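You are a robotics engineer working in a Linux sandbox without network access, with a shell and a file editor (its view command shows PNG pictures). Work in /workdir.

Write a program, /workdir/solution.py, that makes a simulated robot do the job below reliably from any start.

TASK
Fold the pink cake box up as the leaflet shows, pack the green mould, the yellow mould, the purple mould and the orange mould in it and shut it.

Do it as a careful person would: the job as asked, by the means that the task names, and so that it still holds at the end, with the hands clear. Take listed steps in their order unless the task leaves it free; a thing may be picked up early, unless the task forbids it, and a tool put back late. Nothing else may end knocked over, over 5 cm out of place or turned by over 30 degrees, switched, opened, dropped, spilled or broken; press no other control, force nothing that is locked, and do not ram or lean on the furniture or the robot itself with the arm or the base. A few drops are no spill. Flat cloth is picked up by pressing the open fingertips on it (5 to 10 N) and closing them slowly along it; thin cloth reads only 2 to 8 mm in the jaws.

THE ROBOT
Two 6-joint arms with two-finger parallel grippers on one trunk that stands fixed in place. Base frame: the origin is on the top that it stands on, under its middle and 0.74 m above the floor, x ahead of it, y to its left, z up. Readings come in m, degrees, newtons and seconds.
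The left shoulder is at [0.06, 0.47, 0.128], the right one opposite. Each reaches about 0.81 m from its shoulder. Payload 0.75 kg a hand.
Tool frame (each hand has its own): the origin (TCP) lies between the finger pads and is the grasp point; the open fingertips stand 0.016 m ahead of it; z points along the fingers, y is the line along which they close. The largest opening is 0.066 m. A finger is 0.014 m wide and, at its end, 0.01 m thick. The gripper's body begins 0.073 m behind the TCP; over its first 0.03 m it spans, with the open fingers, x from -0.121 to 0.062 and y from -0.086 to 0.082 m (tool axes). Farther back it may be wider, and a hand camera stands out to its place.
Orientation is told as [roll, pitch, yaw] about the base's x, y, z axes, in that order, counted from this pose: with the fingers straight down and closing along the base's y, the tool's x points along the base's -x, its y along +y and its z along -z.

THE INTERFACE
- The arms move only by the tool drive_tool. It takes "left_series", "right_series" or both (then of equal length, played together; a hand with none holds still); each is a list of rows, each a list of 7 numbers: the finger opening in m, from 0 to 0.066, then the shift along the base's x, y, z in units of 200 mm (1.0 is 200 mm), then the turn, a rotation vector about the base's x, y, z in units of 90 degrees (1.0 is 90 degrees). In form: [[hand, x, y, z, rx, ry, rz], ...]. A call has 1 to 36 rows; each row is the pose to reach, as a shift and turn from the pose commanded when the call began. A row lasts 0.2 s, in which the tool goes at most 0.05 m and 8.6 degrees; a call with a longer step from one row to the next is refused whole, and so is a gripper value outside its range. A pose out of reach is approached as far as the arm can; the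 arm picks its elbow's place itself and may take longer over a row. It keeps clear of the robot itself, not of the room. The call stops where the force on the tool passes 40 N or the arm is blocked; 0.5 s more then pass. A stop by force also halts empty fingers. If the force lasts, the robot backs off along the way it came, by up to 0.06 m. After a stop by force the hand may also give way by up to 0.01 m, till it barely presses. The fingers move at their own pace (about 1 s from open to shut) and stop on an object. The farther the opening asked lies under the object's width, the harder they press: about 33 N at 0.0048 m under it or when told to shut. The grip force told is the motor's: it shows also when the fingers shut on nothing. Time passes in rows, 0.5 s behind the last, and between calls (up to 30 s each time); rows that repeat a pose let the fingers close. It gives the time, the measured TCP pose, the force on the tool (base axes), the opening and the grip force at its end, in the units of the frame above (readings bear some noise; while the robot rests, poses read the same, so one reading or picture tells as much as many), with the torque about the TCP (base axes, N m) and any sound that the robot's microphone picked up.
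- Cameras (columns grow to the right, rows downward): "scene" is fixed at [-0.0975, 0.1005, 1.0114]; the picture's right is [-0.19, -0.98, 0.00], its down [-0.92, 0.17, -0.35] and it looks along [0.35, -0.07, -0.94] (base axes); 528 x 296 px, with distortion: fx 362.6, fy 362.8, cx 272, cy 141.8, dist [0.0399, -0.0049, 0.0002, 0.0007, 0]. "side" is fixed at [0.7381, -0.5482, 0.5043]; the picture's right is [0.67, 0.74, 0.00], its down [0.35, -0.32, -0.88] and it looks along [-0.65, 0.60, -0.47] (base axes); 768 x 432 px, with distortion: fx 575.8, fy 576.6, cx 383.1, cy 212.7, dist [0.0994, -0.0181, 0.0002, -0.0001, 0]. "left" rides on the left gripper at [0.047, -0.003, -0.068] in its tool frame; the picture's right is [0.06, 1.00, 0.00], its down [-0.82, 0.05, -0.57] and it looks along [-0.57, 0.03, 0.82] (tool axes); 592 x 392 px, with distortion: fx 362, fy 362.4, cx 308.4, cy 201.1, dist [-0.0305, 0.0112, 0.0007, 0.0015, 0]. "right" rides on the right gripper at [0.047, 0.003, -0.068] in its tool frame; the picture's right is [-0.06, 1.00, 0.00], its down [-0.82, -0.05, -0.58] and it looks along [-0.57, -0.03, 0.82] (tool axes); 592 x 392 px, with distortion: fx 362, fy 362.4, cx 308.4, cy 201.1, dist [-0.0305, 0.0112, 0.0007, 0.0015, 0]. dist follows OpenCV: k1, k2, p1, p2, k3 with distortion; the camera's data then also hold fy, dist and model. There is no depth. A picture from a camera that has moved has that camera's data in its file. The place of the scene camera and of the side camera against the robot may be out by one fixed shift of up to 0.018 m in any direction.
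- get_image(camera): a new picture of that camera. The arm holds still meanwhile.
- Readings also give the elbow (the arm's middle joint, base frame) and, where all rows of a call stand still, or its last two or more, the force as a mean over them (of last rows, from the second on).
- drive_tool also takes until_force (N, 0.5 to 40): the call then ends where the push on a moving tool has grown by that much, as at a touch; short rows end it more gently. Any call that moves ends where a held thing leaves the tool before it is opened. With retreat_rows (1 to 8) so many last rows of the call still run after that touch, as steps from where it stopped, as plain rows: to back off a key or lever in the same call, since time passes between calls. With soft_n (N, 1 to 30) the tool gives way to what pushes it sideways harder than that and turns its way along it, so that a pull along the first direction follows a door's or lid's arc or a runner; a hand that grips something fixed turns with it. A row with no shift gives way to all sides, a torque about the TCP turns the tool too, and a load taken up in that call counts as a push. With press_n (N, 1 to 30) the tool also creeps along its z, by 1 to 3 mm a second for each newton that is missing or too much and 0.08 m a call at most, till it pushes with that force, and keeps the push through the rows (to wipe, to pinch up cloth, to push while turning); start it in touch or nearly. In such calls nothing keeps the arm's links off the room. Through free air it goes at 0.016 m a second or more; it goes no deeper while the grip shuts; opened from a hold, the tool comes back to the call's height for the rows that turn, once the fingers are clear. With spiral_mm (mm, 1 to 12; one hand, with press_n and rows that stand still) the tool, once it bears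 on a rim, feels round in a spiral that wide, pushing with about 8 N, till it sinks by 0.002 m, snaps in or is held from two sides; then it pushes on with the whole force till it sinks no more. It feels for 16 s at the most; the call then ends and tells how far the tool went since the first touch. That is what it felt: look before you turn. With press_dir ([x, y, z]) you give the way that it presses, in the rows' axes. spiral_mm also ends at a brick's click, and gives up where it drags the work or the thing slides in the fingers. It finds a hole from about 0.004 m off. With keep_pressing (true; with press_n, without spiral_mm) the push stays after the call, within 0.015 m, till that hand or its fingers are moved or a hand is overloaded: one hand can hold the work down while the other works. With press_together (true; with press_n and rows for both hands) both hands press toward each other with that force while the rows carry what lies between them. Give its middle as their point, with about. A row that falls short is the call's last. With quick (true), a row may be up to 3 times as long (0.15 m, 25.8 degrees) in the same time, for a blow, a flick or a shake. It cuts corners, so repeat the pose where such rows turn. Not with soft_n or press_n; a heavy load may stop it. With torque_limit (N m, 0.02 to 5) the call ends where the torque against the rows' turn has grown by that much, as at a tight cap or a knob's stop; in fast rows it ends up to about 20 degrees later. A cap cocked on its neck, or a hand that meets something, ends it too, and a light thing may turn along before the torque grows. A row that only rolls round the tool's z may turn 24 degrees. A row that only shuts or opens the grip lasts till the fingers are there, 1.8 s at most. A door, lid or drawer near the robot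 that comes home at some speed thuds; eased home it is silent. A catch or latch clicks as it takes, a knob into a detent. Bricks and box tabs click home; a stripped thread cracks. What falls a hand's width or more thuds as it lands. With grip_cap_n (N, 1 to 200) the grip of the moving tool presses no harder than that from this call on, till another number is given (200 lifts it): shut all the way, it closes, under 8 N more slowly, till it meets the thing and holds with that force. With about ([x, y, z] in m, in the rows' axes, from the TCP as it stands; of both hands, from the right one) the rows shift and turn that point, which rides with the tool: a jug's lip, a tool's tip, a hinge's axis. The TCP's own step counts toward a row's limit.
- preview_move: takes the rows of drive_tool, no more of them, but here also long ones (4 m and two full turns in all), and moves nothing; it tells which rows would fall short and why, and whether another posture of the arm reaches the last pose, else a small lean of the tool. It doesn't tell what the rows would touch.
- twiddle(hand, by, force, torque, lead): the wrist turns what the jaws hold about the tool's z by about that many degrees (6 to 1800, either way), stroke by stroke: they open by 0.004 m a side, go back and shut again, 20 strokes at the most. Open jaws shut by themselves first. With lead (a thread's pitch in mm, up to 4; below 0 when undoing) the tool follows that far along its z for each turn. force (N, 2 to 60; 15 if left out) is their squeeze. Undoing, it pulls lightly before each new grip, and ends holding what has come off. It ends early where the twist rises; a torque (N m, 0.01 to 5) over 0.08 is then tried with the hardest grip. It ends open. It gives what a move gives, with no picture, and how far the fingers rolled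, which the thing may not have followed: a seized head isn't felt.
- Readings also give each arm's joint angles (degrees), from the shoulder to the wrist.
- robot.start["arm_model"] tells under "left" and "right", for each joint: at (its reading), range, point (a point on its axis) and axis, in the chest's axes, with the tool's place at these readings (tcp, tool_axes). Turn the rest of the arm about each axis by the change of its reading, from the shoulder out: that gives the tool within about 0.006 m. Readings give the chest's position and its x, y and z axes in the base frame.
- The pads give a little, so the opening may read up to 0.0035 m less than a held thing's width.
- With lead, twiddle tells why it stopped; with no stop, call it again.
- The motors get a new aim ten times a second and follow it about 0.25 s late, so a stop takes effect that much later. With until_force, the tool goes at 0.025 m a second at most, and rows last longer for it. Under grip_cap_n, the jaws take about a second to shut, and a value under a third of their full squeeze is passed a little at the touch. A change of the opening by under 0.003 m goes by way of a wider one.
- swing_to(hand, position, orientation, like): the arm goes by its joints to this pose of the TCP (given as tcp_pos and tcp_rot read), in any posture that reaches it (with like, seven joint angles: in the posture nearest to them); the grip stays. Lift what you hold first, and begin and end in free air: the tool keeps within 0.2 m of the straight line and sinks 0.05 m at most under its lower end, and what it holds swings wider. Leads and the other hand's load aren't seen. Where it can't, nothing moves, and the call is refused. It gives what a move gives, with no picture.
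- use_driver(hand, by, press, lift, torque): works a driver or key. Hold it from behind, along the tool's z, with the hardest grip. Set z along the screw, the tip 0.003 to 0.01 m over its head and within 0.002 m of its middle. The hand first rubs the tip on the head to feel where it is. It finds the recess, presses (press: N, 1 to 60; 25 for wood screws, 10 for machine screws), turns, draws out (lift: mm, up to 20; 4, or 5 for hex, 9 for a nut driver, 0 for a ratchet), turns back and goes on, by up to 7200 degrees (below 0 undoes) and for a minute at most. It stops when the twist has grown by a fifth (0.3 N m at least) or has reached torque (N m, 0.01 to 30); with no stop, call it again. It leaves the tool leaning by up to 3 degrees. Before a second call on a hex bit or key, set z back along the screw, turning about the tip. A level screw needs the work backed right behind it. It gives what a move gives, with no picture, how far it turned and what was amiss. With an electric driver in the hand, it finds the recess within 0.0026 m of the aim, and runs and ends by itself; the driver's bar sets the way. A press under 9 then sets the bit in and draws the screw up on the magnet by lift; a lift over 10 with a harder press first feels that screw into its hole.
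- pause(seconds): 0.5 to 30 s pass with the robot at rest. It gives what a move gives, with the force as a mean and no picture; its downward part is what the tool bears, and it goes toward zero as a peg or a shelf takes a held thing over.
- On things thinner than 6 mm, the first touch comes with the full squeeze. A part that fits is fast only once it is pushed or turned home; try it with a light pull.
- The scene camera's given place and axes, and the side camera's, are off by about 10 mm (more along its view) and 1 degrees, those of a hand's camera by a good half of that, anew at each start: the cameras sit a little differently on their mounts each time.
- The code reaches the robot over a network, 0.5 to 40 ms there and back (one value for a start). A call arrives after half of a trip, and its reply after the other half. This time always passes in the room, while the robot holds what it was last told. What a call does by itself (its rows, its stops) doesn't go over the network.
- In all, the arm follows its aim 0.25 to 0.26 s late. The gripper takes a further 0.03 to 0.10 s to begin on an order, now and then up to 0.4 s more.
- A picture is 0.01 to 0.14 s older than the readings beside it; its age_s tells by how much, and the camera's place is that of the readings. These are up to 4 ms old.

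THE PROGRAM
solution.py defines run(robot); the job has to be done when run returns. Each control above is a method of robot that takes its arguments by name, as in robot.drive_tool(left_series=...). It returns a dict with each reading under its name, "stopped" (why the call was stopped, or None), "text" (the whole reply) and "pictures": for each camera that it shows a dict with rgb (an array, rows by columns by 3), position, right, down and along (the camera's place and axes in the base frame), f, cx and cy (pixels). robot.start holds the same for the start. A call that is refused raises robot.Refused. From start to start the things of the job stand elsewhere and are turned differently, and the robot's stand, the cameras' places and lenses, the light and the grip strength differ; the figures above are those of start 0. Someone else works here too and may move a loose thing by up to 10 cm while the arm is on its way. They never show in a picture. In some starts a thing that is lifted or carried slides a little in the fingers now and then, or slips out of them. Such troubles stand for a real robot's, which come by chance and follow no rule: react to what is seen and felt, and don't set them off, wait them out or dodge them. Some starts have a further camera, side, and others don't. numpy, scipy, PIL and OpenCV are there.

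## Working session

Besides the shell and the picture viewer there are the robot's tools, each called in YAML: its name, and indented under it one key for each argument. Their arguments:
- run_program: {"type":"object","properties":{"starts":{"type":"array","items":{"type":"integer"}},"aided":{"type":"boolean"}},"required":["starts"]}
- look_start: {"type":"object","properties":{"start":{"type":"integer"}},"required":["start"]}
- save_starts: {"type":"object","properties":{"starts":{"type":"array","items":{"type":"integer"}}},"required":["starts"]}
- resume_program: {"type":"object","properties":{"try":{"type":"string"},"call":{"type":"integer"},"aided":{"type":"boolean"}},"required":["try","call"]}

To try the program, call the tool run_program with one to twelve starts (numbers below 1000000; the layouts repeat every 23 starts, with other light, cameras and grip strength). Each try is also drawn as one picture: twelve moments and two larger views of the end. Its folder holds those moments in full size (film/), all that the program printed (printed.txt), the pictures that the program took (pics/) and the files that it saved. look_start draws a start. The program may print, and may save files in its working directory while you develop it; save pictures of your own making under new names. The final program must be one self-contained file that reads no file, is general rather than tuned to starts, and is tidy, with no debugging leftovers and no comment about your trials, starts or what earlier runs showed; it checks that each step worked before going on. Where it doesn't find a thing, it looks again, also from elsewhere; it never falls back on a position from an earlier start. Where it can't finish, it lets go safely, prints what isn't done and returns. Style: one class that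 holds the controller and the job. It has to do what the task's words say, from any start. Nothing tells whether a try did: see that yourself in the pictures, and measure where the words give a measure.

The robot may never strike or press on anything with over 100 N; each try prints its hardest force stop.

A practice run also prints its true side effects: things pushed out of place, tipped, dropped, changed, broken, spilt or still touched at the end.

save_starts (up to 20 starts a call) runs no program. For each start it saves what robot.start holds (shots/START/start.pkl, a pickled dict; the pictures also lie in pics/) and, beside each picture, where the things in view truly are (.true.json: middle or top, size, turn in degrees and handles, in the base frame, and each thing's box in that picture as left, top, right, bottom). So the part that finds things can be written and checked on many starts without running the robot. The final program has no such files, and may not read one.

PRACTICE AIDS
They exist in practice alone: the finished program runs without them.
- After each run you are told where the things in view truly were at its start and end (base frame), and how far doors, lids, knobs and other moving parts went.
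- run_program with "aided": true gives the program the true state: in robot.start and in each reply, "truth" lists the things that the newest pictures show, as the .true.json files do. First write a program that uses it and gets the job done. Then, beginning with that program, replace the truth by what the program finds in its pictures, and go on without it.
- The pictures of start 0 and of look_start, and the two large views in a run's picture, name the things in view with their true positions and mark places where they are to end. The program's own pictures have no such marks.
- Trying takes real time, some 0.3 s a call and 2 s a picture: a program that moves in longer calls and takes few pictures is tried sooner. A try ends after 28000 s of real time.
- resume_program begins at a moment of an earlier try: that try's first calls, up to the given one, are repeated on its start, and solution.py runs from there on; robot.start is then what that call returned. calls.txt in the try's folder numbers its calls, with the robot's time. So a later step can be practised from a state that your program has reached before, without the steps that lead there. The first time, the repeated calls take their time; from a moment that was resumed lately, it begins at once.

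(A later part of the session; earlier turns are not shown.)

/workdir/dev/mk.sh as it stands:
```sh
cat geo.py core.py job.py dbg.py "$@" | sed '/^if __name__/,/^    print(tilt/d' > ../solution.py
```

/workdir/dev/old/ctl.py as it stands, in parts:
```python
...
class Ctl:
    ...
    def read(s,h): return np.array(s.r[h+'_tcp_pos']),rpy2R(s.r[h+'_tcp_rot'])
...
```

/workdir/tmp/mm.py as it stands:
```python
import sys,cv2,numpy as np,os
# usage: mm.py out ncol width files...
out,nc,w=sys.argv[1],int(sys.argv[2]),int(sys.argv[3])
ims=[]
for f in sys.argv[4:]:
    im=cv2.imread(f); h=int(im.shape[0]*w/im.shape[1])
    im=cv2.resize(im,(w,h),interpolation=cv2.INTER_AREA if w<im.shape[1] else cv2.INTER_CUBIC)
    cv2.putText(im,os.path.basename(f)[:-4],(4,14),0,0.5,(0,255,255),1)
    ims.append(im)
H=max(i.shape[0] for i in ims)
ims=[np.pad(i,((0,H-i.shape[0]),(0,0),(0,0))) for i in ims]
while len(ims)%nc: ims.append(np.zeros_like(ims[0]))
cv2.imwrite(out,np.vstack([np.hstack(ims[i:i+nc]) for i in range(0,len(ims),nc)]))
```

View /workdir/tmp/m587.png

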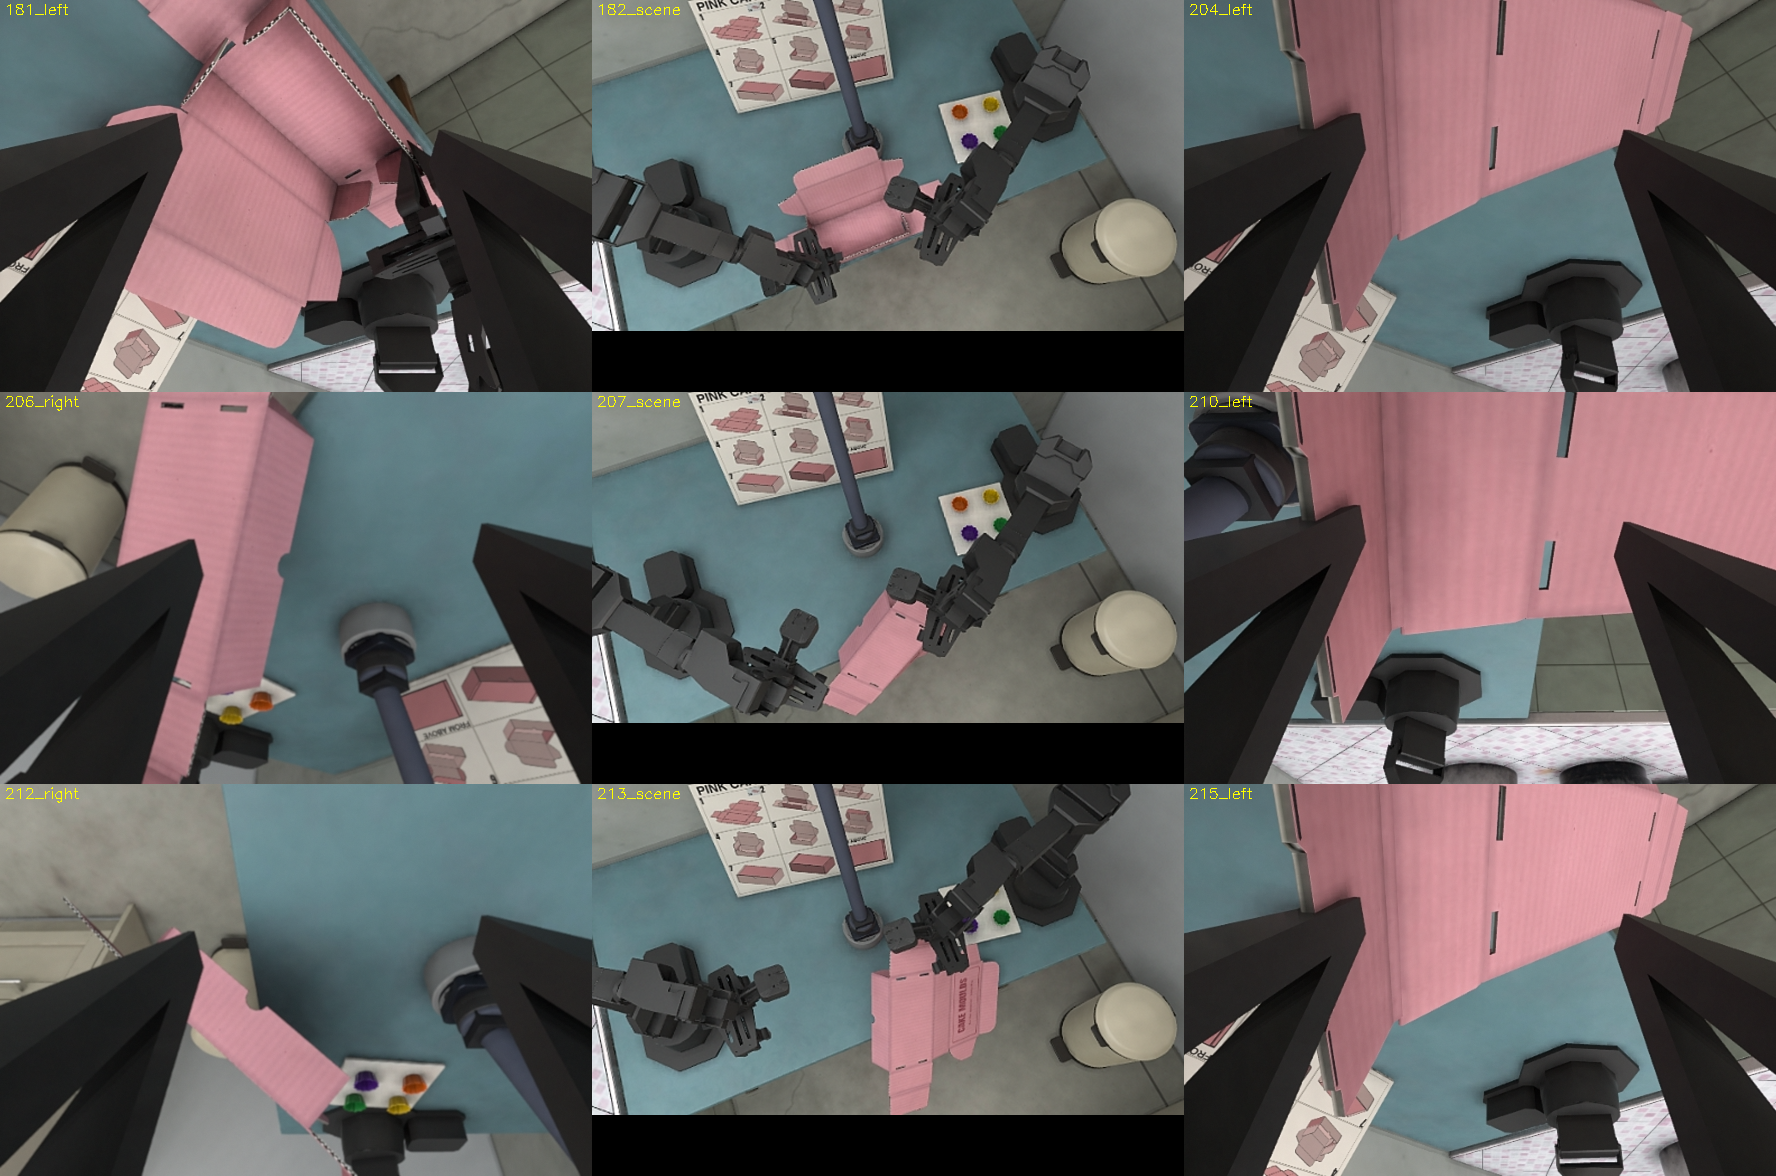

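```bash
cd /workdir; sed -n 1625,1709p solution.py; grep -n "def across" -A16 solution.py; grep -n "def steady" -A32 solution.py; grep -n "def let_go" -A28 solution.py
```

```text
    # ---- The job

    def steps(self):
        """The steps of the job, in the order of the leaflet."""
        est = self.est

        def folded(name, angle, unless='', beyond=np.inf):
            """A fold counts as done above an angle, and once the panel that hides it is folded."""
            return [name], lambda: est[name] > angle or est.get(unless, 0) > beyond

        def packed(colour):
            return self.is_packed(colour) or est['tuck'] > 40

        yield 'the blank found', [], lambda: bool(self.seen), self.get_bearings
        yield 'the front wall folded', *folded('front', 70, 'back', 55), self.fold_front
        yield 'the back wall folded', *folded('back', 55), self.fold_back
        for k, wall in product((-1, 1), ('back', 'front')):
            name = f'{wall} ear{SIGN[k]}'
            yield (f'the {name} folded', *folded(name, 65, 'outer' + SIGN[k], 25),
                   partial(self.fold_ear, wall, k))
        for k in (1, -1):
            yield (f'the side flap{SIGN[k]} raised', *folded('outer' + SIGN[k], 25),
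                   partial(self.raise_side, k))
        for k in (-1, 1):
            yield (f'the side wall{SIGN[k]} locked', side_wall(k), partial(self.latched.__contains__, k),
                   partial(self.roll_side, k))
        for colour in COLOURS:
            yield f'the {colour} mould packed', [], partial(packed, colour), partial(self.pack, colour)
        yield 'the tuck flap folded', *folded('tuck', 55, 'lid', 25), self.fold_tuck
        for k in (1, -1):
            name = 'wing' + SIGN[k]
            yield f'the {name} folded', *folded(name, 86, 'lid', 25), partial(self.fold_wing, k)
        yield ('the lid shut', ['lid', 'tuck', 'wing+', 'wing-'], lambda: est['back'] + est['lid'] > 175,
               self.shut)

    def attempt(self, what, action, *arguments):
        """Do something, and tell whether it went without trouble."""
        try:
            action(*arguments)
            return True
        except (RuntimeError, ValueError, self.robot.Refused) as trouble:
            print(f'Trouble with {what}: {trouble}')
            return False

    def leave(self, hand):
        """Free the fingers of whatever they hold or are near."""
        way = self.aim(hand)
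        self.load[hand] = np.zeros((0, 3))
        if self.clearance(hand, self.joints[hand], way.gap) < 15 or 1 < self.opening(hand) < 14:
            self.move(hand, backed(way._replace(gap=max(16, way.gap)), 3))
            self.withdraw(hand, 45, max(24, way.gap))

    def release(self):
        """Draw the working hand back the way it came, then the other, and park them open."""
        hands = sorted(SIDE, key=lambda h: (h == self.holder, h != self.active))
        self.holder = None
        for hand in hands:
            self.attempt('drawing back', self.retrace, hand)
            any(self.attempt('letting go', self.leave, hand) for _ in range(3))
        for hand in hands:
            any(self.attempt('parking', self.park, hand) for _ in range(3))

    def take(self, step):
        """Do a step. After trouble, let go and find out how things stand."""
        if not self.attempt(f'getting {step.aim}', step.do):
            self.release()
            if self.seen:
                self.disturbed = dict.fromkeys(step.panels, 25)
                flaps = [name for name in step.panels if 'ear' in name or 'wing' in name]
                self.look(LEFT, RIGHT, flaps=flaps)

    def work(self):
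        """Take the first step that is not done, until none is left or one has failed four times."""
        steps, tries = [Step(*step) for step in self.steps()], Counter()
        while left := [step for step in steps if not step.done()]:
            tries[left[0].aim] += 1
            if tries[left[0].aim] > 4 or not self.attempt('going on', self.take, left[0]):
                break
        self.release()
        undone = ', '.join(step.aim for step in left)
        print(f'Not done: {undone}.' if undone else 'The box is packed and shut.')


def run(robot):
    Packer(robot).work()
1039:    def across(self, x, y, heading, side=1):
1040-        """A maker of way points in the upright plane through (x, y) of the box, across a crease.
1041-
1042-        It takes the distance out and up, the pitch of the line along which the jaws close, and the
1043-        opening. With `face` -1 or 1 the place is that of the inner or outer finger's pad.
1044-        """
1045-        origin, out = self.on_box(x, y, 0), self.turned(turn(Z, heading) @ X)
1046-
1047-        def way(r, z, pitch, gap=0, face=0, lean=0, press=0):
1048-            pitched = turn(np.cross(out, Z), pitch)
1049-            return Way(origin + r * out + z * Z - pitched @ out * face * gap / 2,
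1050-                       pitched @ turn(out, lean) @ frame(-Z, side * out), gap, -press * Z)
1051-
1052-        return way
1053-
1054-    def fingertip(self, x, y, z, azimuth, lean, roll=0):
1055-        """Shut fingers that touch the point (x, y, z) of the box from above."""
1149:    def steady(self, hand, grip, y, yaw=0):
1150-        """Have a hand hold the box at y: by the front wall, `grip` from its middle, or by the side."""
1151-        fresh = (self.holder, self.grip) != (hand, grip) or self.opening(hand) < 1
1152-        if fresh:
1153-            self.let_go()
1154-            if grip == 'side':
1155-                self.grab_side(hand)
1156-            else:
1157-                self.grab_front(hand, grip)
1158-            self.grip = grip
1159-        if self.slide(y, yaw) or fresh:
1160-            self.look()
1161-
1162-    def stand(self, hand, grip, y):
1163-        """Have the box stand free and straight at y."""
1164-        if self.holder or norm(self.spot(y) - self.on_box(0, 0, 0)) > 40 or abs(self.est['yaw']) > 10:
1165-            self.steady(hand, grip, y)
1166-            self.let_go()
1167-            self.look(LEFT, lean=33)
1168-
1169-    # ---- Front and back wall
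1170-
1171-    def drag(self, place, yaw, force=6):
1172-        """Press a fingertip of each hand on the flat blank and slide it."""
1173-        start, first, ways = self.on_box(0, 0, 0), self.est['yaw'], {}
1174-
1175-        def plan(k, point, lean):
1176-            tip, axes = (point[0], k * point[1], 3 + 10 * sin(lean)), tilt(90 * k, lean, 90 * k)
1177-            return [Way(start + u * (place - start) + turn(Z, a) @ tip, turn(Z, a / 2) @ axes)
1178-                    for u, a in line((0, first), (1, yaw), 7)]
1179-
1180-        def pull(ways):
1181-            pulling = [b._replace(push=force * (.3 * unit(b.tip - a.tip) - Z)) for a, b in pairwise(ways)]
1109:    def let_go(self):
1110-        if self.holder:
1111-            hand, self.holder = self.holder, None
1112-            self.lift(hand, 0)
1113-            self.withdraw(hand, 45, 30)
1114-            self.park(hand)
1115-
1116-    def by_edge(self, *spots):
1117-        """The box's y and yaw for this table, from those for a narrow, a middling and a deep one."""
1118-        return [np.interp(self.edge, (260, 310, 355), values) for values in zip(*spots)]
1119-
1120-    def offer_lid(self, k):
1121-        """Hold the box by one side so that the other hand can reach the lid from its side."""
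1122-        spots = {1: ((-55, -10), (-40, -8), (-30, 0)), -1: ((45, 8), (30, 0), (20, 0))}
1123-        self.steady(HAND[-k], 'side', *self.by_edge(*spots[k]))
1124-
1125-    def spot(self, y, yaw=0):
1126-        """The place for the box near y: clear of the moulds' board, and far from the trunk."""
1127-        start, placed = self.on_box(0, 0, 0), self.placed()
1128-        place = np.array([min(270, self.edge - 62 - 60 * sin(abs(yaw))), y, 0.])
1129-        for _ in range(8 if self.board else 0):
1130-            board = start + (self.board - place) @ turn(Z, yaw - self.est['yaw'])
1131-            if min(to_panel(board, name, *at) for name, at in placed.items()) < 45:
1132-                place[1] -= 5
1133-        return place
1134-
1135-    def slide(self, y, yaw=0):
1136-        """Slide the held box along the table, if it is not there yet."""
1137-        way, start = self.aim(self.holder), self.on_box(0, 0, 0)
```

```bash
cd /workdir/src; cat dbg.py; cat mk.sh; grep -A14 -m2 -i "raise" ../runs/085_start354/printed.txt | cut -c1-260 | head -50
```

```text
import pickle, sys, time, traceback
np.set_printoptions(precision=1, suppress=True, linewidth=220)
NAMES = {'front': 'front wall', 'back': 'back wall', 'lid': 'lid', 'tuck': 'tuck flap'}
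for k_, n_ in (('+', 'right '), ('-', 'left ')):
    NAMES.update({'front ear' + k_: n_ + 'front ear', 'back ear' + k_: n_ + 'back ear', 'outer' + k_: n_ + 'outer wall',
                  'top' + k_: n_ + 'wall top', 'inner' + k_: n_ + 'inner wall', 'wing' + k_: n_ + 'lid wing'})
SHORT = lambda n: n.replace('front ear', 'fe').replace('back ear', 'be').replace('outer', 'o').replace('inner', 'i')
import builtins
def print(*a):
    with open('log.txt', 'a') as f: builtins.print(*a, file=f)
    if str(a[0]).startswith(('Trouble', 'Cannot', 'Not done', 'The ', 'stopped')): builtins.print(str(a[0])[:110], *a[1:], end='; ')
TRACERAISE = False; VERBOSE = False; SAVE = True; SIDECAM = False; SPLIT = False; TRACESHUT = False; SPOIL = False; GOOD = SHUTTING


class Spy:
    def __init__(s, rb):
        s.rb = rb; s.n = 0; s.start = rb.start; s.Refused = rb.Refused; s.tr = {}; s.when = {}; s.box = None; s.tm = []; s.t = 0; s.take(rb.start)
    def take(s, r):
        s.t = r.get('time', s.t)
        for t in r.get('truth') or ():
            if t['name'] == 'pink cake box': s.box = t
            for k, n in NAMES.items():
                if t['name'] == 'pink cake box ' + n: s.tr[k] = t['now']; s.when[k] = s.n
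        if r.get('truth'): s.tm = [t for t in r['truth'] if t['name'] == 'mould'] or s.tm
        if r.get('stopped'): print(f'    STOP #{s.n}', r['stopped'][:90], [np.round(r[h + '_wrist_force']) for h in SIDE])
        for l in r.get('text', '').splitlines():
            if any(w in l for w in ('click', 'thud', 'crack', 'out of reach')): print(f'    NOTE #{s.n}', l[:200])
        return r
    def __getattr__(s, k):
        def f(**a): s.n += 1; return s.take(getattr(s.rb, k)(**a))
        return f


class Dbg(Packer):
    shown = {}; left = 99; nlog = 0; stop_at = None; raw = {}
    def state(s): return {k: v for k, v in s.__dict__.items() if k not in ('robot', 'raw', 'stop_at')} | {'reading': {k: v for k, v in s.reading.items() if k != 'pictures'}}
    def mark(s, name): pickle.dump(s.state() | {'n': s.robot.n, 't': s.robot.t}, open(f'at_{name}.pkl', 'wb'))
    def truth(s):
        b = s.robot.box
        return dict(s.robot.tr, x=b['centre'][0] * 1e3, y=b['centre'][1] * 1e3, yaw=b['yaw'] - 90, tilt=b['tilt']) if b else {}
    def develop(s, camera, picture):
        v = super().develop(camera, picture); s.raw = dict(list(s.raw.items())[-24:]); s.raw[v.name] = (camera, picture, {k: x for k, x in s.reading.items() if k not in ('pictures', 'truth')}); return v
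    def dump(s, tag, views, before):
        s.nlog += 1
        if SAVE: pickle.dump(dict(tag=tag, state=before, pics=[s.raw[v.name] for v in views], truth=s.truth(), tm=s.robot.tm), open(f'look{s.nlog:02d}.pkl', 'wb'))
    def calibrate(s, scene, views):
        before = pickle.loads(pickle.dumps(s.state())); ok = super().calibrate(scene, views); s.dump('cal', [scene] + views, before)
        print('  cal', ok, 'support', [round(100 * s.support(v)) for v in [scene] + views], 'own', np.std([s.vector(v.name) for v in views], 0).round(2).tolist())
        if VERBOSE:
            for h in SIDE: print('  ', h, s.vector(h + ' joints'), s.vector(h), s.vector(h + ' foot'))
        s.report('cal'); return ok
    def measure(s, views, loose):
        before = pickle.loads(pickle.dumps(s.state())); q = super().measure(views, loose); s.dump('look', views, before | {'disturbed': loose}); s.report(f'look{s.nlog} {q:.2f}'); return q
    def report(s, tag):
        t = s.truth(); o = f'  {tag} t{s.robot.t:.0f} ({s.est["x"]:.0f} {s.est["y"]:.0f} {s.est["yaw"]:.0f})'
        if t: o += ' err' + str(np.array([s.est[k] - t[k] for k in POSE])) + (f' tilt{t["tilt"]}' if t['tilt'] else '')
        for k in FOLDS:
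            fresh = k in t and s.robot.when[k] >= s.robot.n - 4; e = s.est[k] - t[k] if fresh else 0
            if abs(s.est[k] - s.shown.get(k, 0)) > 4 or abs(e) > 5:
                o += f' {SHORT(k)}={s.est[k]:.0f}' + (f'[{t[k]:.0f}]' if abs(e) > 2 else ''); s.shown = {**s.shown, k: s.est[k]}
        print(o)
    def locate(s, colour):
        p = super().locate(colour)
        if s.robot.tm:
            M = np.array([t['centre'] for t in s.robot.tm]) * 1e3 - 10.5 * Z; print('  mould', p, 'err', p - M[norm(M - p).argmin()])
        return p
    def choose(s, hand, plan, choices, part=slice(None), **o):
        choices = list(choices); ways = super().choose(hand, plan, choices, part, **o); r = s.rate(hand, ways[part], **o)
        if r < (1 if VERBOSE else .5):
            q = None; m = []
            for w in ways[part]: q = s.solve(hand, w, q); m.append((s.margin(hand, q), s.clearance(hand, q, w.gap, o.get('skip', 2), o.get('touch', ()), o.get('alone', False))))
            m = np.array(m); print('    tight', plan.__qualname__.split('.')[1], hand, next(c for c in choices if all(np.allclose(a.tip, b.tip) and np.allclose(a.axes, b.axes) for a, b in zip(plan(*c), ways))), 'margin %.0f@%d room %.0f@%d' % (m[:, 0].min(), m[:, 0].argmin(), m[:, 1].min(), m[:, 1].argmin()))
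        return ways
    def play(s, tracks, **o):
        for h, t in tracks.items():
            m = min(s.margin(h, r[0]) for r in t) if not o else 9
            if m < 2: print('    !! margin', h, round(m), traceback.extract_stack()[-3].name)
            if o:
                c = min(s.clearance(h, r[0], r[1]) for r in t)
                if c < 0: print('    !! travel room', h, round(c), traceback.extract_stack()[-3].name)
        super().play(tracks, **o)
        if SIDECAM and not o: s.shoot(); s.say(traceback.extract_stack()[-3].name + ':' + str(traceback.extract_stack()[-3].lineno), *tracks)
    def move(s, hand, *ways, **o):
        if s.tracing and o.get('speed') == 45:
            out = []
            for w in ways:
                super().move(hand, w, **o); s.eye = 'side'; s.shoot(); t = s.truth(); e = s.tool(hand, s.true_joints(hand))[0] - w.tip
                out.append(f"{t['lid']:.0f}/{t['tuck']:.0f} x{t['x']:.0f}y{t['yaw']:.0f} e{e[0]:.0f},{e[2]:.0f}")
            return print('  SHUT', ' | '.join(out))
        if s.raising:
            k = s.raising; out = []; first = not s.lifted; s.lifted = True
            groups = [ways[:-1], ways[-1:]] if first else [ways[:1], ways[1:2], ways[2:3], ways[3:]] if o.get('speed') == 60 else [ways]
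            if s.nraise > 3: return super().move(hand, *ways, **o)
            s.nraise += 1
            for g in groups:
                super().move(hand, *g, **o); r = s.robot.take(s.robot.rb.get_image(camera=HAND[k])); s.robot.n += 1
                cv2.imwrite(f'r{k}_{s.robot.n}.png', r['pictures'][HAND[k]]['rgb'][..., ::-1])
                t = {x['name']: x for x in r.get('truth', ())}; w = t.get('pink cake box ' + NAMES['inner' + SIGN[k]]); b = s.truth()
                e = s.tool(hand, s.true_joints(hand))[0] - g[-1].tip
                out.append((f"z{1e3 * w['centre'][2]:.0f} " if w else '') + f"t{b.get('tilt', 0):.0f} " + '/'.join(f'{b.get(n, 0):.0f}' for n in side_wall(k)) + f' e{e[1]:.0f},{e[2]:.0f}')
            return print('   RAISE', k, ' | '.join(out))
        if not SPLIT: return super().move(hand, *ways, **o)
        for w in ways: super().move(hand, w, **o)
    def shoot(s):
        try: r = s.robot.take(s.robot.rb.get_image(camera=s.eye))
        except s.robot.Refused: s.eye = 'scene'; return s.shoot()
        s.robot.n += 1; cv2.imwrite(f's{s.robot.n}.png', r['pictures'][s.eye]['rgb'][..., ::-1])
    eye = 'side'
    def say(s, tag, *hs):
        t = s.truth(); o = f'    {tag} #{s.robot.n}'
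        for h in hs: o += f' {h[0].upper()}e{s.tool(h, s.true_joints(h))[0] - s.aim(h).tip} F{np.round(s.reading[h + "_wrist_force"])} g{s.opening(h):.1f}'
        last = getattr(s, 'last', {}); s.last = t
        print(o, ' '.join(f'{SHORT(k)}={v:.0f}' for k, v in t.items() if abs(v - last.get(k, v)) > 1.5))
    def take(s, step):
        aim = step.aim
        if s.stop_at and s.stop_at in aim: raise SystemExit
        name = aim[4:].replace(' ', '_'); print(f'{name} #{s.robot.n}')
        if SAVE: s.mark(f'{name}_{s.robot.n}')
        s.left -= 1
        if s.left < 0: raise SystemExit
        return super().take(step)
    def shut(s):
        s.tracing = TRACESHUT
        global SHUTTING, SPOIL
        SHUTTING = GOOD[:4] + ((56, 90, 30, 39, 3), (66, 75, 25, 38, 3), (73, 70, 15, 38, 3), (79, 70, 10, 38, 3)) if SPOIL > 0 else GOOD; SPOIL -= 1
        if False:
            mid = s.on_box(10, 0, 70)
            s.travel(RIGHT, *s.choose(RIGHT, lambda a, d, r: [s.viewpoint(RIGHT, mid, a, 72, d, a - r)], product((-80, -65, -50), (330, 380), (180, 135, 225)), margin=15, room=50))
        try: super().shut()
        finally: s.tracing = False
    tracing = False; raising = 0; lifted = False; nraise = 0; rk = 0
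    def raise_side(s, k):
        s.rk = k; s.lifted = False; s.nraise = 0
        try: super().raise_side(k)
        finally: s.raising = s.rk = 0
    def travel(s, hand, way, rest=0):
        super().travel(hand, way, rest)
        if TRACERAISE and traceback.extract_stack()[-2].name == 'raise_side': s.raising = s.rk
    def trace(s, views, name):
        super().trace(views, name); print(f'  trace {s.est[name]:.0f}[{s.truth().get(name, 999):.0f}]')


def go(robot, stop_at=None, steps=99):
    if robot.start['time'] > 0:
        import glob
        def far(f):
            d = pickle.load(open(f, 'rb')); r = d['reading']
            return abs(d.get('t', -9) - robot.start['time']) / 2 + max(abs(np.subtract(r[h + '_joint angles'], robot.start[h + '_joint angles'])).max() for h in SIDE)
        f = min(sorted(glob.glob('/workdir/runs/*/at_*.pkl')), key=far); d = pickle.load(open(f, 'rb')); r = d['reading']; assert far(f) < 3
        print('  resumed', f)
        s = Dbg.__new__(Dbg); s.robot = Spy(robot); s.robot.n = d.pop('n'); s.anchored = set(SIDE); s.__dict__.update(d); s.reading = robot.start if 'left_tcp_pos' in robot.start else r
    else: s = Dbg(Spy(robot))
    s.stop_at = stop_at; s.left = steps
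    try: s.work()
    except SystemExit: s.mark('end'); print('stopped at', s.robot.n)
    return s


def again(robot, f, **angles):
    d = pickle.load(open(f, 'rb'))
    s = Dbg.__new__(Dbg); s.robot = Spy(robot); s.robot.n = d.pop('n'); s.__dict__.update(d); s.reading = robot.start
    s.anchored = set(); s.joints = {h: s.true_joints(h) for h in SIDE}; s.gap = {h: s.opening(h) for h in SIDE}
    print('joints', s.joints, d['joints'])
    s.est.update(angles); s.seen.update(angles); s.disturbed = dict(lid=10, tuck=10)
    s.look(LEFT, RIGHT, flaps=['tuck'])
    s.stop_at = None; s.left = 5
    try: s.work()
    except SystemExit: print('stopped at', s.robot.n)
cd /workdir/src; cat a_head.py b_arm.py c_see.py d_job.py > sol.py
if [ "$1" = final ]; then cp sol.py ../solution.py; else cat sol.py dbg.py > dsol.py; cp dsol.py ../solution.py; printf '\n\n%b\n' "${1:-def run(robot): go(robot)}" >> ../solution.py; fi
```

```bash
cd /workdir/src; export OMP_NUM_THREADS=1; sed -i 's/^TRACERAISE = False; VERBOSE = False; SAVE = True/TRACERAISE = True; VERBOSE = False; SAVE = False/; s/\[ways\[:1\], ways\[1:2\], ways\[2:3\], ways\[3:\]\]/[ways[:1], ways[1:2], ways[2:3], ways[3:4], ways[4:]]/' dbg.py; sh mk.sh "def run(robot): go(robot, 'side flap-')"; python3 -c "import ast;ast.parse(open('/workdir/solution.py').read())"; grep RAISE ../runs/085_start*/log.txt | cut -c8-200 | head -40
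```

```text
/085_start350/log.txt:   RAISE 1 z99 t16 0/1/1 e-2,-1 | z103 t19 0/1/1 e-1,-0
/085_start350/log.txt:   RAISE 1 z103 t20 0/1/1 e-0,0
/085_start350/log.txt:   RAISE 1 z52 t3 29/5/3 e-2,-3
/085_start350/log.txt:   RAISE 1 z61 t3 36/5/3 e0,-2 | z74 t1 49/5/4 e1,-1 | z84 t0 63/5/4 e0,-0 | z66 t0 91/63/14 e3,6
/085_start350/log.txt:   RAISE -1 z98 t18 1/1/1 e2,-2 | z104 t19 1/1/1 e2,0
/085_start350/log.txt:   RAISE -1 z105 t20 1/1/1 e0,-1
/085_start350/log.txt:   RAISE -1 z48 t0 28/6/5 e3,-4
/085_start350/log.txt:   RAISE -1 z58 t0 35/5/5 e-1,-2 | z72 t0 48/6/5 e-2,-1 | z83 t0 61/6/5 e-1,0 | z65 t0 91/66/14 e-4,2
/085_start353/log.txt:   RAISE 1 z95 t15 0/1/1 e-1,-2 | z101 t18 0/1/1 e-0,-1
/085_start353/log.txt:   RAISE 1 z101 t19 0/1/1 e1,-1
/085_start353/log.txt:   RAISE 1 z47 t0 26/6/5 e-2,-3
/085_start353/log.txt:   RAISE 1 z57 t0 34/6/5 e1,-1 | z71 t0 47/6/5 e1,0 | z82 t0 60/6/5 e1,0 | z66 t0 91/63/14 e2,4
/085_start353/log.txt:   RAISE -1 z95 t17 1/1/1 e2,-0 | z99 t18 1/1/1 e1,-0
/085_start353/log.txt:   RAISE -1 z101 t19 1/1/1 e-1,-1
/085_start353/log.txt:   RAISE -1 z48 t0 27/6/5 e2,-3
/085_start353/log.txt:   RAISE -1 z57 t0 35/6/5 e-1,-2 | z72 t0 48/6/5 e-2,-0 | z83 t0 61/6/5 e-1,1 | z64 t0 91/67/15 e-7,3
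/085_start354/log.txt:   RAISE 1 z94 t16 0/1/1 e-1,-1 | z99 t18 0/1/1 e-2,-2
/085_start354/log.txt:   RAISE 1 z100 t18 0/1/1 e-0,0
/085_start354/log.txt:   RAISE 1 z51 t0 28/6/5 e-1,-2
/085_start354/log.txt:   RAISE 1 z60 t1 35/6/5 e1,-2 | z74 t0 48/6/5 e1,-1 | z84 t0 62/6/5 e1,-1 | z66 t0 91/65/14 e2,5
/085_start354/log.txt:   RAISE -1 z95 t17 1/1/1 e2,-0 | z98 t18 1/1/1 e2,-1
/085_start354/log.txt:   RAISE -1 z99 t18 1/1/1 e-0,-2
/085_start354/log.txt:   RAISE -1 z47 t1 26/6/5 e1,-2
/085_start354/log.txt:   RAISE -1 z57 t1 34/6/5 e-1,-3 | z71 t0 47/6/5 e-2,-2 | z82 t0 60/6/5 e-2,-1 | z63 t0 91/69/14 e-6,3
/085_start357/log.txt:   RAISE 1 z94 t16 0/1/1 e-0,-2 | z99 t19 0/1/1 e-0,-1
/085_start357/log.txt:   RAISE 1 z100 t19 0/1/1 e0,-1
/085_start357/log.txt:   RAISE 1 z47 t0 26/6/5 e-1,-2
/085_start357/log.txt:   RAISE 1 z58 t0 34/6/5 e2,-1 | z72 t0 47/6/5 e2,-1 | z82 t0 59/6/5 e1,-2 | z65 t0 91/66/13 e2,4
/085_start357/log.txt:   RAISE -1 z94 t17 1/1/1 e-0,-1 | z98 t18 1/1/1 e-0,-0
/085_start357/log.txt:   RAISE -1 z99 t18 1/1/1 e-2,-1
/085_start357/log.txt:   RAISE -1 z47 t0 26/6/5 e1,-1
/085_start357/log.txt:   RAISE -1 z57 t0 34/6/5 e-2,-2 | z71 t0 46/6/5 e-2,-2 | z83 t0 62/6/5 e1,0 | z63 t0 91/66/16 e-5,2
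/085_start53/log.txt:   RAISE 1 z93 t15 1/1/1 e-1,-1 | z98 t17 1/1/1 e-1,-2
/085_start53/log.txt:   RAISE 1 z98 t18 1/1/1 e1,-1
/085_start53/log.txt:   RAISE 1 z49 t0 27/7/6 e-1,-1
/085_start53/log.txt:   RAISE 1 z59 t0 35/6/5 e2,-1 | z72 t0 48/6/5 e2,-1 | z82 t0 60/6/5 e2,-2 | z65 t0 91/65/13 e2,4
/085_start53/log.txt:   RAISE -1 z94 t17 0/1/1 e2,-1 | z99 t18 0/1/1 e2,-1
/085_start53/log.txt:   RAISE -1 z99 t18 0/1/1 e-2,-0
/085_start53/log.txt:   RAISE -1 z48 t0 27/6/5 e1,-2
/085_start53/log.txt:   RAISE -1 z58 t1 34/6/5 e-1,-2 | z71 t0 47/6/5 e-3,-1 | z83 t0 61/6/5 e-1,-0 | z63 t0 91/66/16 e-5,3
```

run_program:
  starts: [587]
  aided: true

```text
start 587: the program ran to its end; ended at 453 s after 178 calls; force stops 0; side effects: cake box front is still touched; picture: runs/088_start587/film.png
truly, at the start (base frame, m): pink cake box middle [0.156, -0.022, 0.002], turned 106.0 degrees; mould middle [0.108, 0.334, 0.021], turned 173.0 degrees; pink cake box inside top [0.152, -0.023, 0.003], turned 106.0 degrees; mould middle [0.024, 0.344, 0.021], turned -180.0 degrees; mould middle [0.098, 0.251, 0.021], turned -173.0 degrees; mould middle [0.014, 0.261, 0.021], turned -166.0 degrees; small white board middle [0.061, 0.298, 0.006], turned 173.0 degrees; pink cake box left inner wall middle [0.209, -0.214, 0.002], turned to -0.0 degrees (shut 90.0, open 0.0); pink cake box left wall top middle [0.201, -0.184, 0.002], turned to -0.0 degrees (shut 90.0, open 0.0)
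truly, at the end (base frame, m): pink cake box middle [0.2, -0.084, 0.002], turned 89.0 degrees; mould middle [0.107, 0.333, 0.02], turned 172.0 degrees; pink cake box inside top [0.196, -0.084, 0.003], turned 89.0 degrees; mould middle [0.024, 0.344, 0.02], turned 179.0 degrees; mould middle [0.096, 0.25, 0.02], turned -174.0 degrees; mould middle [0.013, 0.261, 0.02], turned -167.0 degrees; pink cake box left front ear middle [0.23, -0.187, 0.029], turned to 96.0 degrees (shut 90.0, open 0.0); pink cake box front wall middle [0.255, -0.085, 0.029], turned to 88.2 degrees (shut 90.0, open 0.0); pink cake box left outer wall middle [0.198, -0.221, 0.002], turned to 0.8 degrees (shut 90.0, open 0.0); pink cake box left back ear middle [0.161, -0.192, 0.033], turned to 82.2 degrees (shut 90.0, open 0.0); pink cake box left wall top middle [0.198, -0.252, 0.002], turned to 1.3 degrees (shut 90.0, open 0.0); pink cake box left inner wall middle [0.197, -0.283, 0.004], turned to 1.3 degrees (shut 90.0, open 0.0); pink cake box back wall middle [0.139, -0.083, 0.029], turned to 75.2 degrees (shut 90.0, open 0.0); pink cake box left lid wing middle [0.117, -0.2, 0.107], turned to 0.5 degrees (shut 90.0, open 0.0); pink cake box lid middle [0.119, -0.083, 0.107], turned to 0.7 degrees (shut 90.0, open 0.0); pink cake box right front ear middle [0.233, 0.019, 0.029], turned to 91.4 degrees (shut 90.0, open 0.0)
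truly, parts that move: pink cake box left inner wall turns from 90 (shut) to 0 (open) degrees: -0 at the start, -0 to 1.6 on the way, 1.3 at the end; pink cake box left wall top turns from 90 (shut) to 0 (open) degrees: -0 at the start, -0 to 1.9 on the way, 1.3 at the end; pink cake box left outer wall turns from 90 (shut) to 0 (open) degrees: -0 at the start, -0 to 4.3 on the way, 0.8 at the end; pink cake box left front ear turns from 90 (shut) to 0 (open) degrees: 0 at the start, -26.9 to 169.7 on the way, 96 at the end; pink cake box left back ear turns from 90 (shut) to 0 (open) degrees: 0 at the start, -38 to 145 on the way, 82.2 at the end; pink cake box left lid wing turns from 90 (shut) to 0 (open) degrees: 0 at the start, 0 to 0.6 on the way, 0.5 at the end; pink cake box right front ear turns from 90 (shut) to 0 (open) degrees: -0 at the start, -26.9 to 161.3 on the way, 91.4 at the end; pink cake box right inner wall turns from 90 (shut) to 0 (open) degrees: -0 at the start, -0 to 14.1 on the way, 1.5 at the end
stopped at 178;
```

```bash
cd /workdir; cp tmp/final_086.py solution.py; grep -A12 "side_flap+" runs/088_start587/log.txt | cut -c1-220; ls -l --time-style=full-iso runs/088_start587/ | head -20; python3 tmp/mm.py tmp/m588.png 3 592 $(ls runs/088_start587/r1_*.png | sort -t_ -k3 -n)
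```

```text
side_flap+_raised #150
  look12 0.84 t428 (201 -85 -1) err[ 2.2 -1.3  0.3]
   RAISE 1 z96 t16 0/1/1 e-1,-1 | z101 t19 0/1/1 e-2,-0
   RAISE 1 z102 t19 0/1/1 e0,-1
   RAISE 1 z47 t0 26/6/5 e-2,-3
   RAISE 1 z56 t0 34/6/4 e1,-2 | z71 t0 47/6/5 e1,0 | z82 t0 59/6/5 e1,-1 | z89 t0 72/6/4 e1,-1 | z66 t0 91/64/14 e4,4
  look13 0.79 t452 (203 -85 -1) err[ 2.7 -0.5  0.3] o+=45 top+=31
stopped at 178
total 3836
-rw-r--r-- 1 agent agent   22599 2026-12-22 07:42:54.245152533 +0000 at_end.pkl
-rw-r--r-- 1 agent agent    3842 1970-01-01 00:00:00.000000000 +0000 calls.txt
drwxr-xr-x 2 agent agent    4096 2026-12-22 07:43:48.881154416 +0000 film
-rw-r--r-- 1 agent agent 1420736 1970-01-01 00:00:00.000000000 +0000 film.png
-rw-r--r-- 1 agent agent    1588 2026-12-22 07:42:54.245152533 +0000 log.txt
drwxr-xr-x 2 agent agent    4096 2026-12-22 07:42:51.908430532 +0000 pics
-rw-r--r-- 1 agent agent      16 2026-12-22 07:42:54.245152533 +0000 printed.txt
-rw-r--r-- 1 agent agent  251851 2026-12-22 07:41:46.769150208 +0000 r1_157.png
-rw-r--r-- 1 agent agent  246282 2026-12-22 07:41:50.401150333 +0000 r1_159.png
-rw-r--r-- 1 agent agent  248246 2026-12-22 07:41:55.473150508 +0000 r1_161.png
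-rw-r--r-- 1 agent agent  275296 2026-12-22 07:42:03.329150778 +0000 r1_163.png
-rw-r--r-- 1 agent agent  275025 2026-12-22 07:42:07.741150930 +0000 r1_165.png
-rw-r--r-- 1 agent agent  274262 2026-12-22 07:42:12.261151086 +0000 r1_167.png
-rw-r--r-- 1 agent agent  274107 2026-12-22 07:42:16.789151242 +0000 r1_169.png
-rw-r--r-- 1 agent agent  270757 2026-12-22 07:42:21.125151392 +0000 r1_171.png
-rw-r--r-- 1 agent agent  227718 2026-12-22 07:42:30.329151709 +0000 r1_173.png
-rw-r--r-- 1 agent agent   94709 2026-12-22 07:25:22.304079951 +0000 solution.py
```

View /workdir/tmp/m588.png

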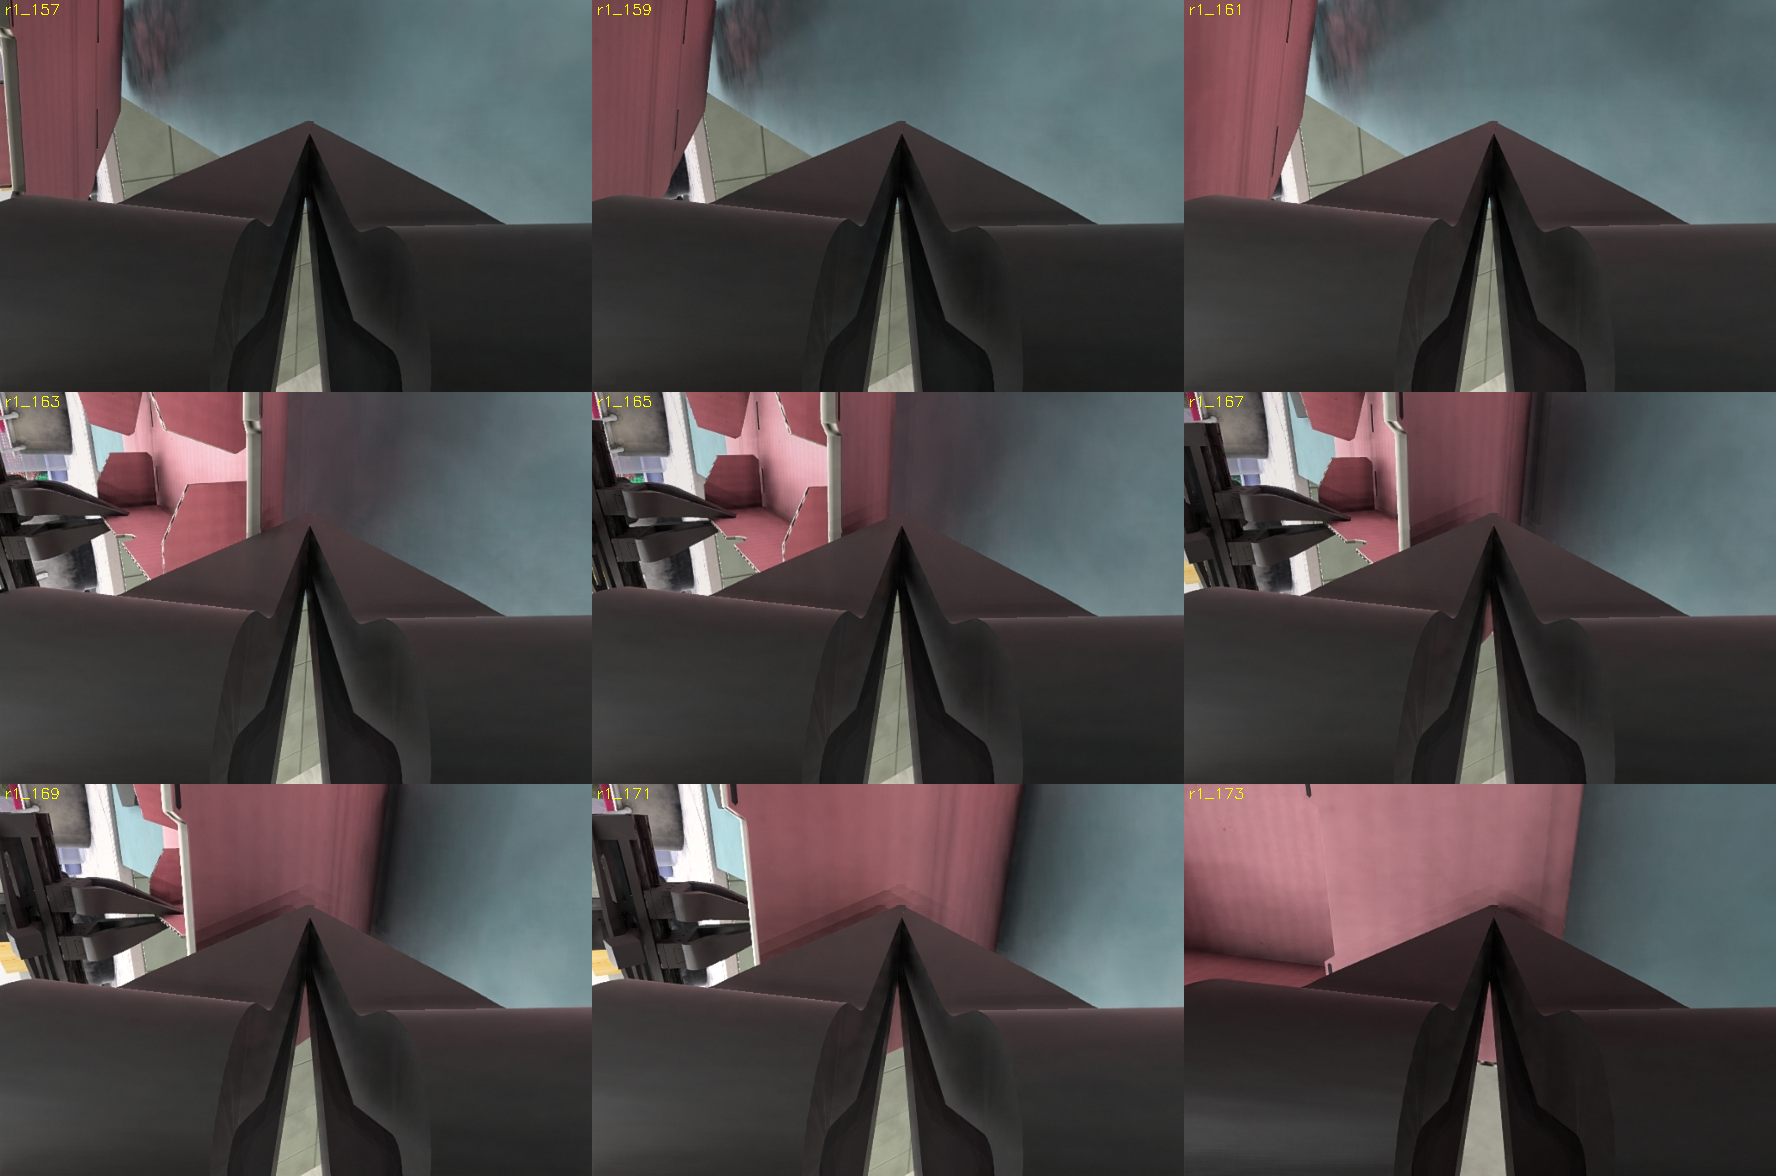

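```bash
cd /workdir; cmp solution.py runs/087_start595/solution.py && cmp solution.py runs/086_start460/solution.py && echo "identical to the tested program"; grep -n -i "truth\|pickle\|open(" solution.py; grep -n "^class \|^def run\|^import\|^from" solution.py; f=""; for s in 576 578 579 581 582 583 584 588 591 593 595; do f="$f $(ls runs/087_start$s/pics/*_left.png | tail -1)"; done; python3 tmp/mm.py tmp/m087.png 4 400 $f
```

```text
identical to the tested program
6:import re
7:from collections import Counter, defaultdict, namedtuple
8:from functools import partial
9:from itertools import pairwise, product, starmap
10:from types import SimpleNamespace
12:import cv2
13:import numpy as np
14:from scipy.ndimage import map_coordinates
15:from scipy.spatial.transform import Rotation
242:class Packer:
1708:def run(robot):
```

View /workdir/tmp/m087.png

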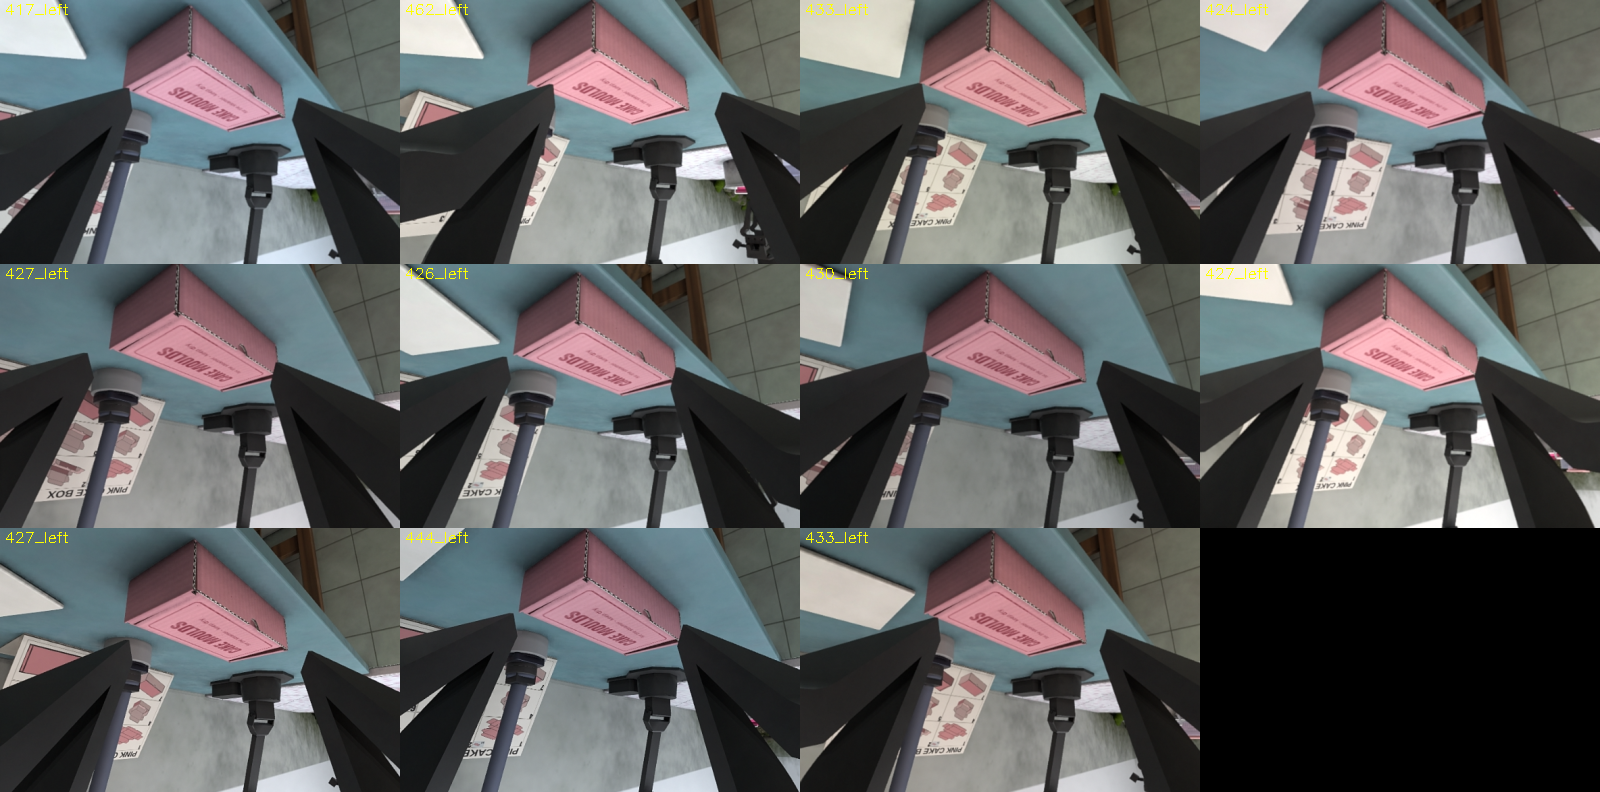

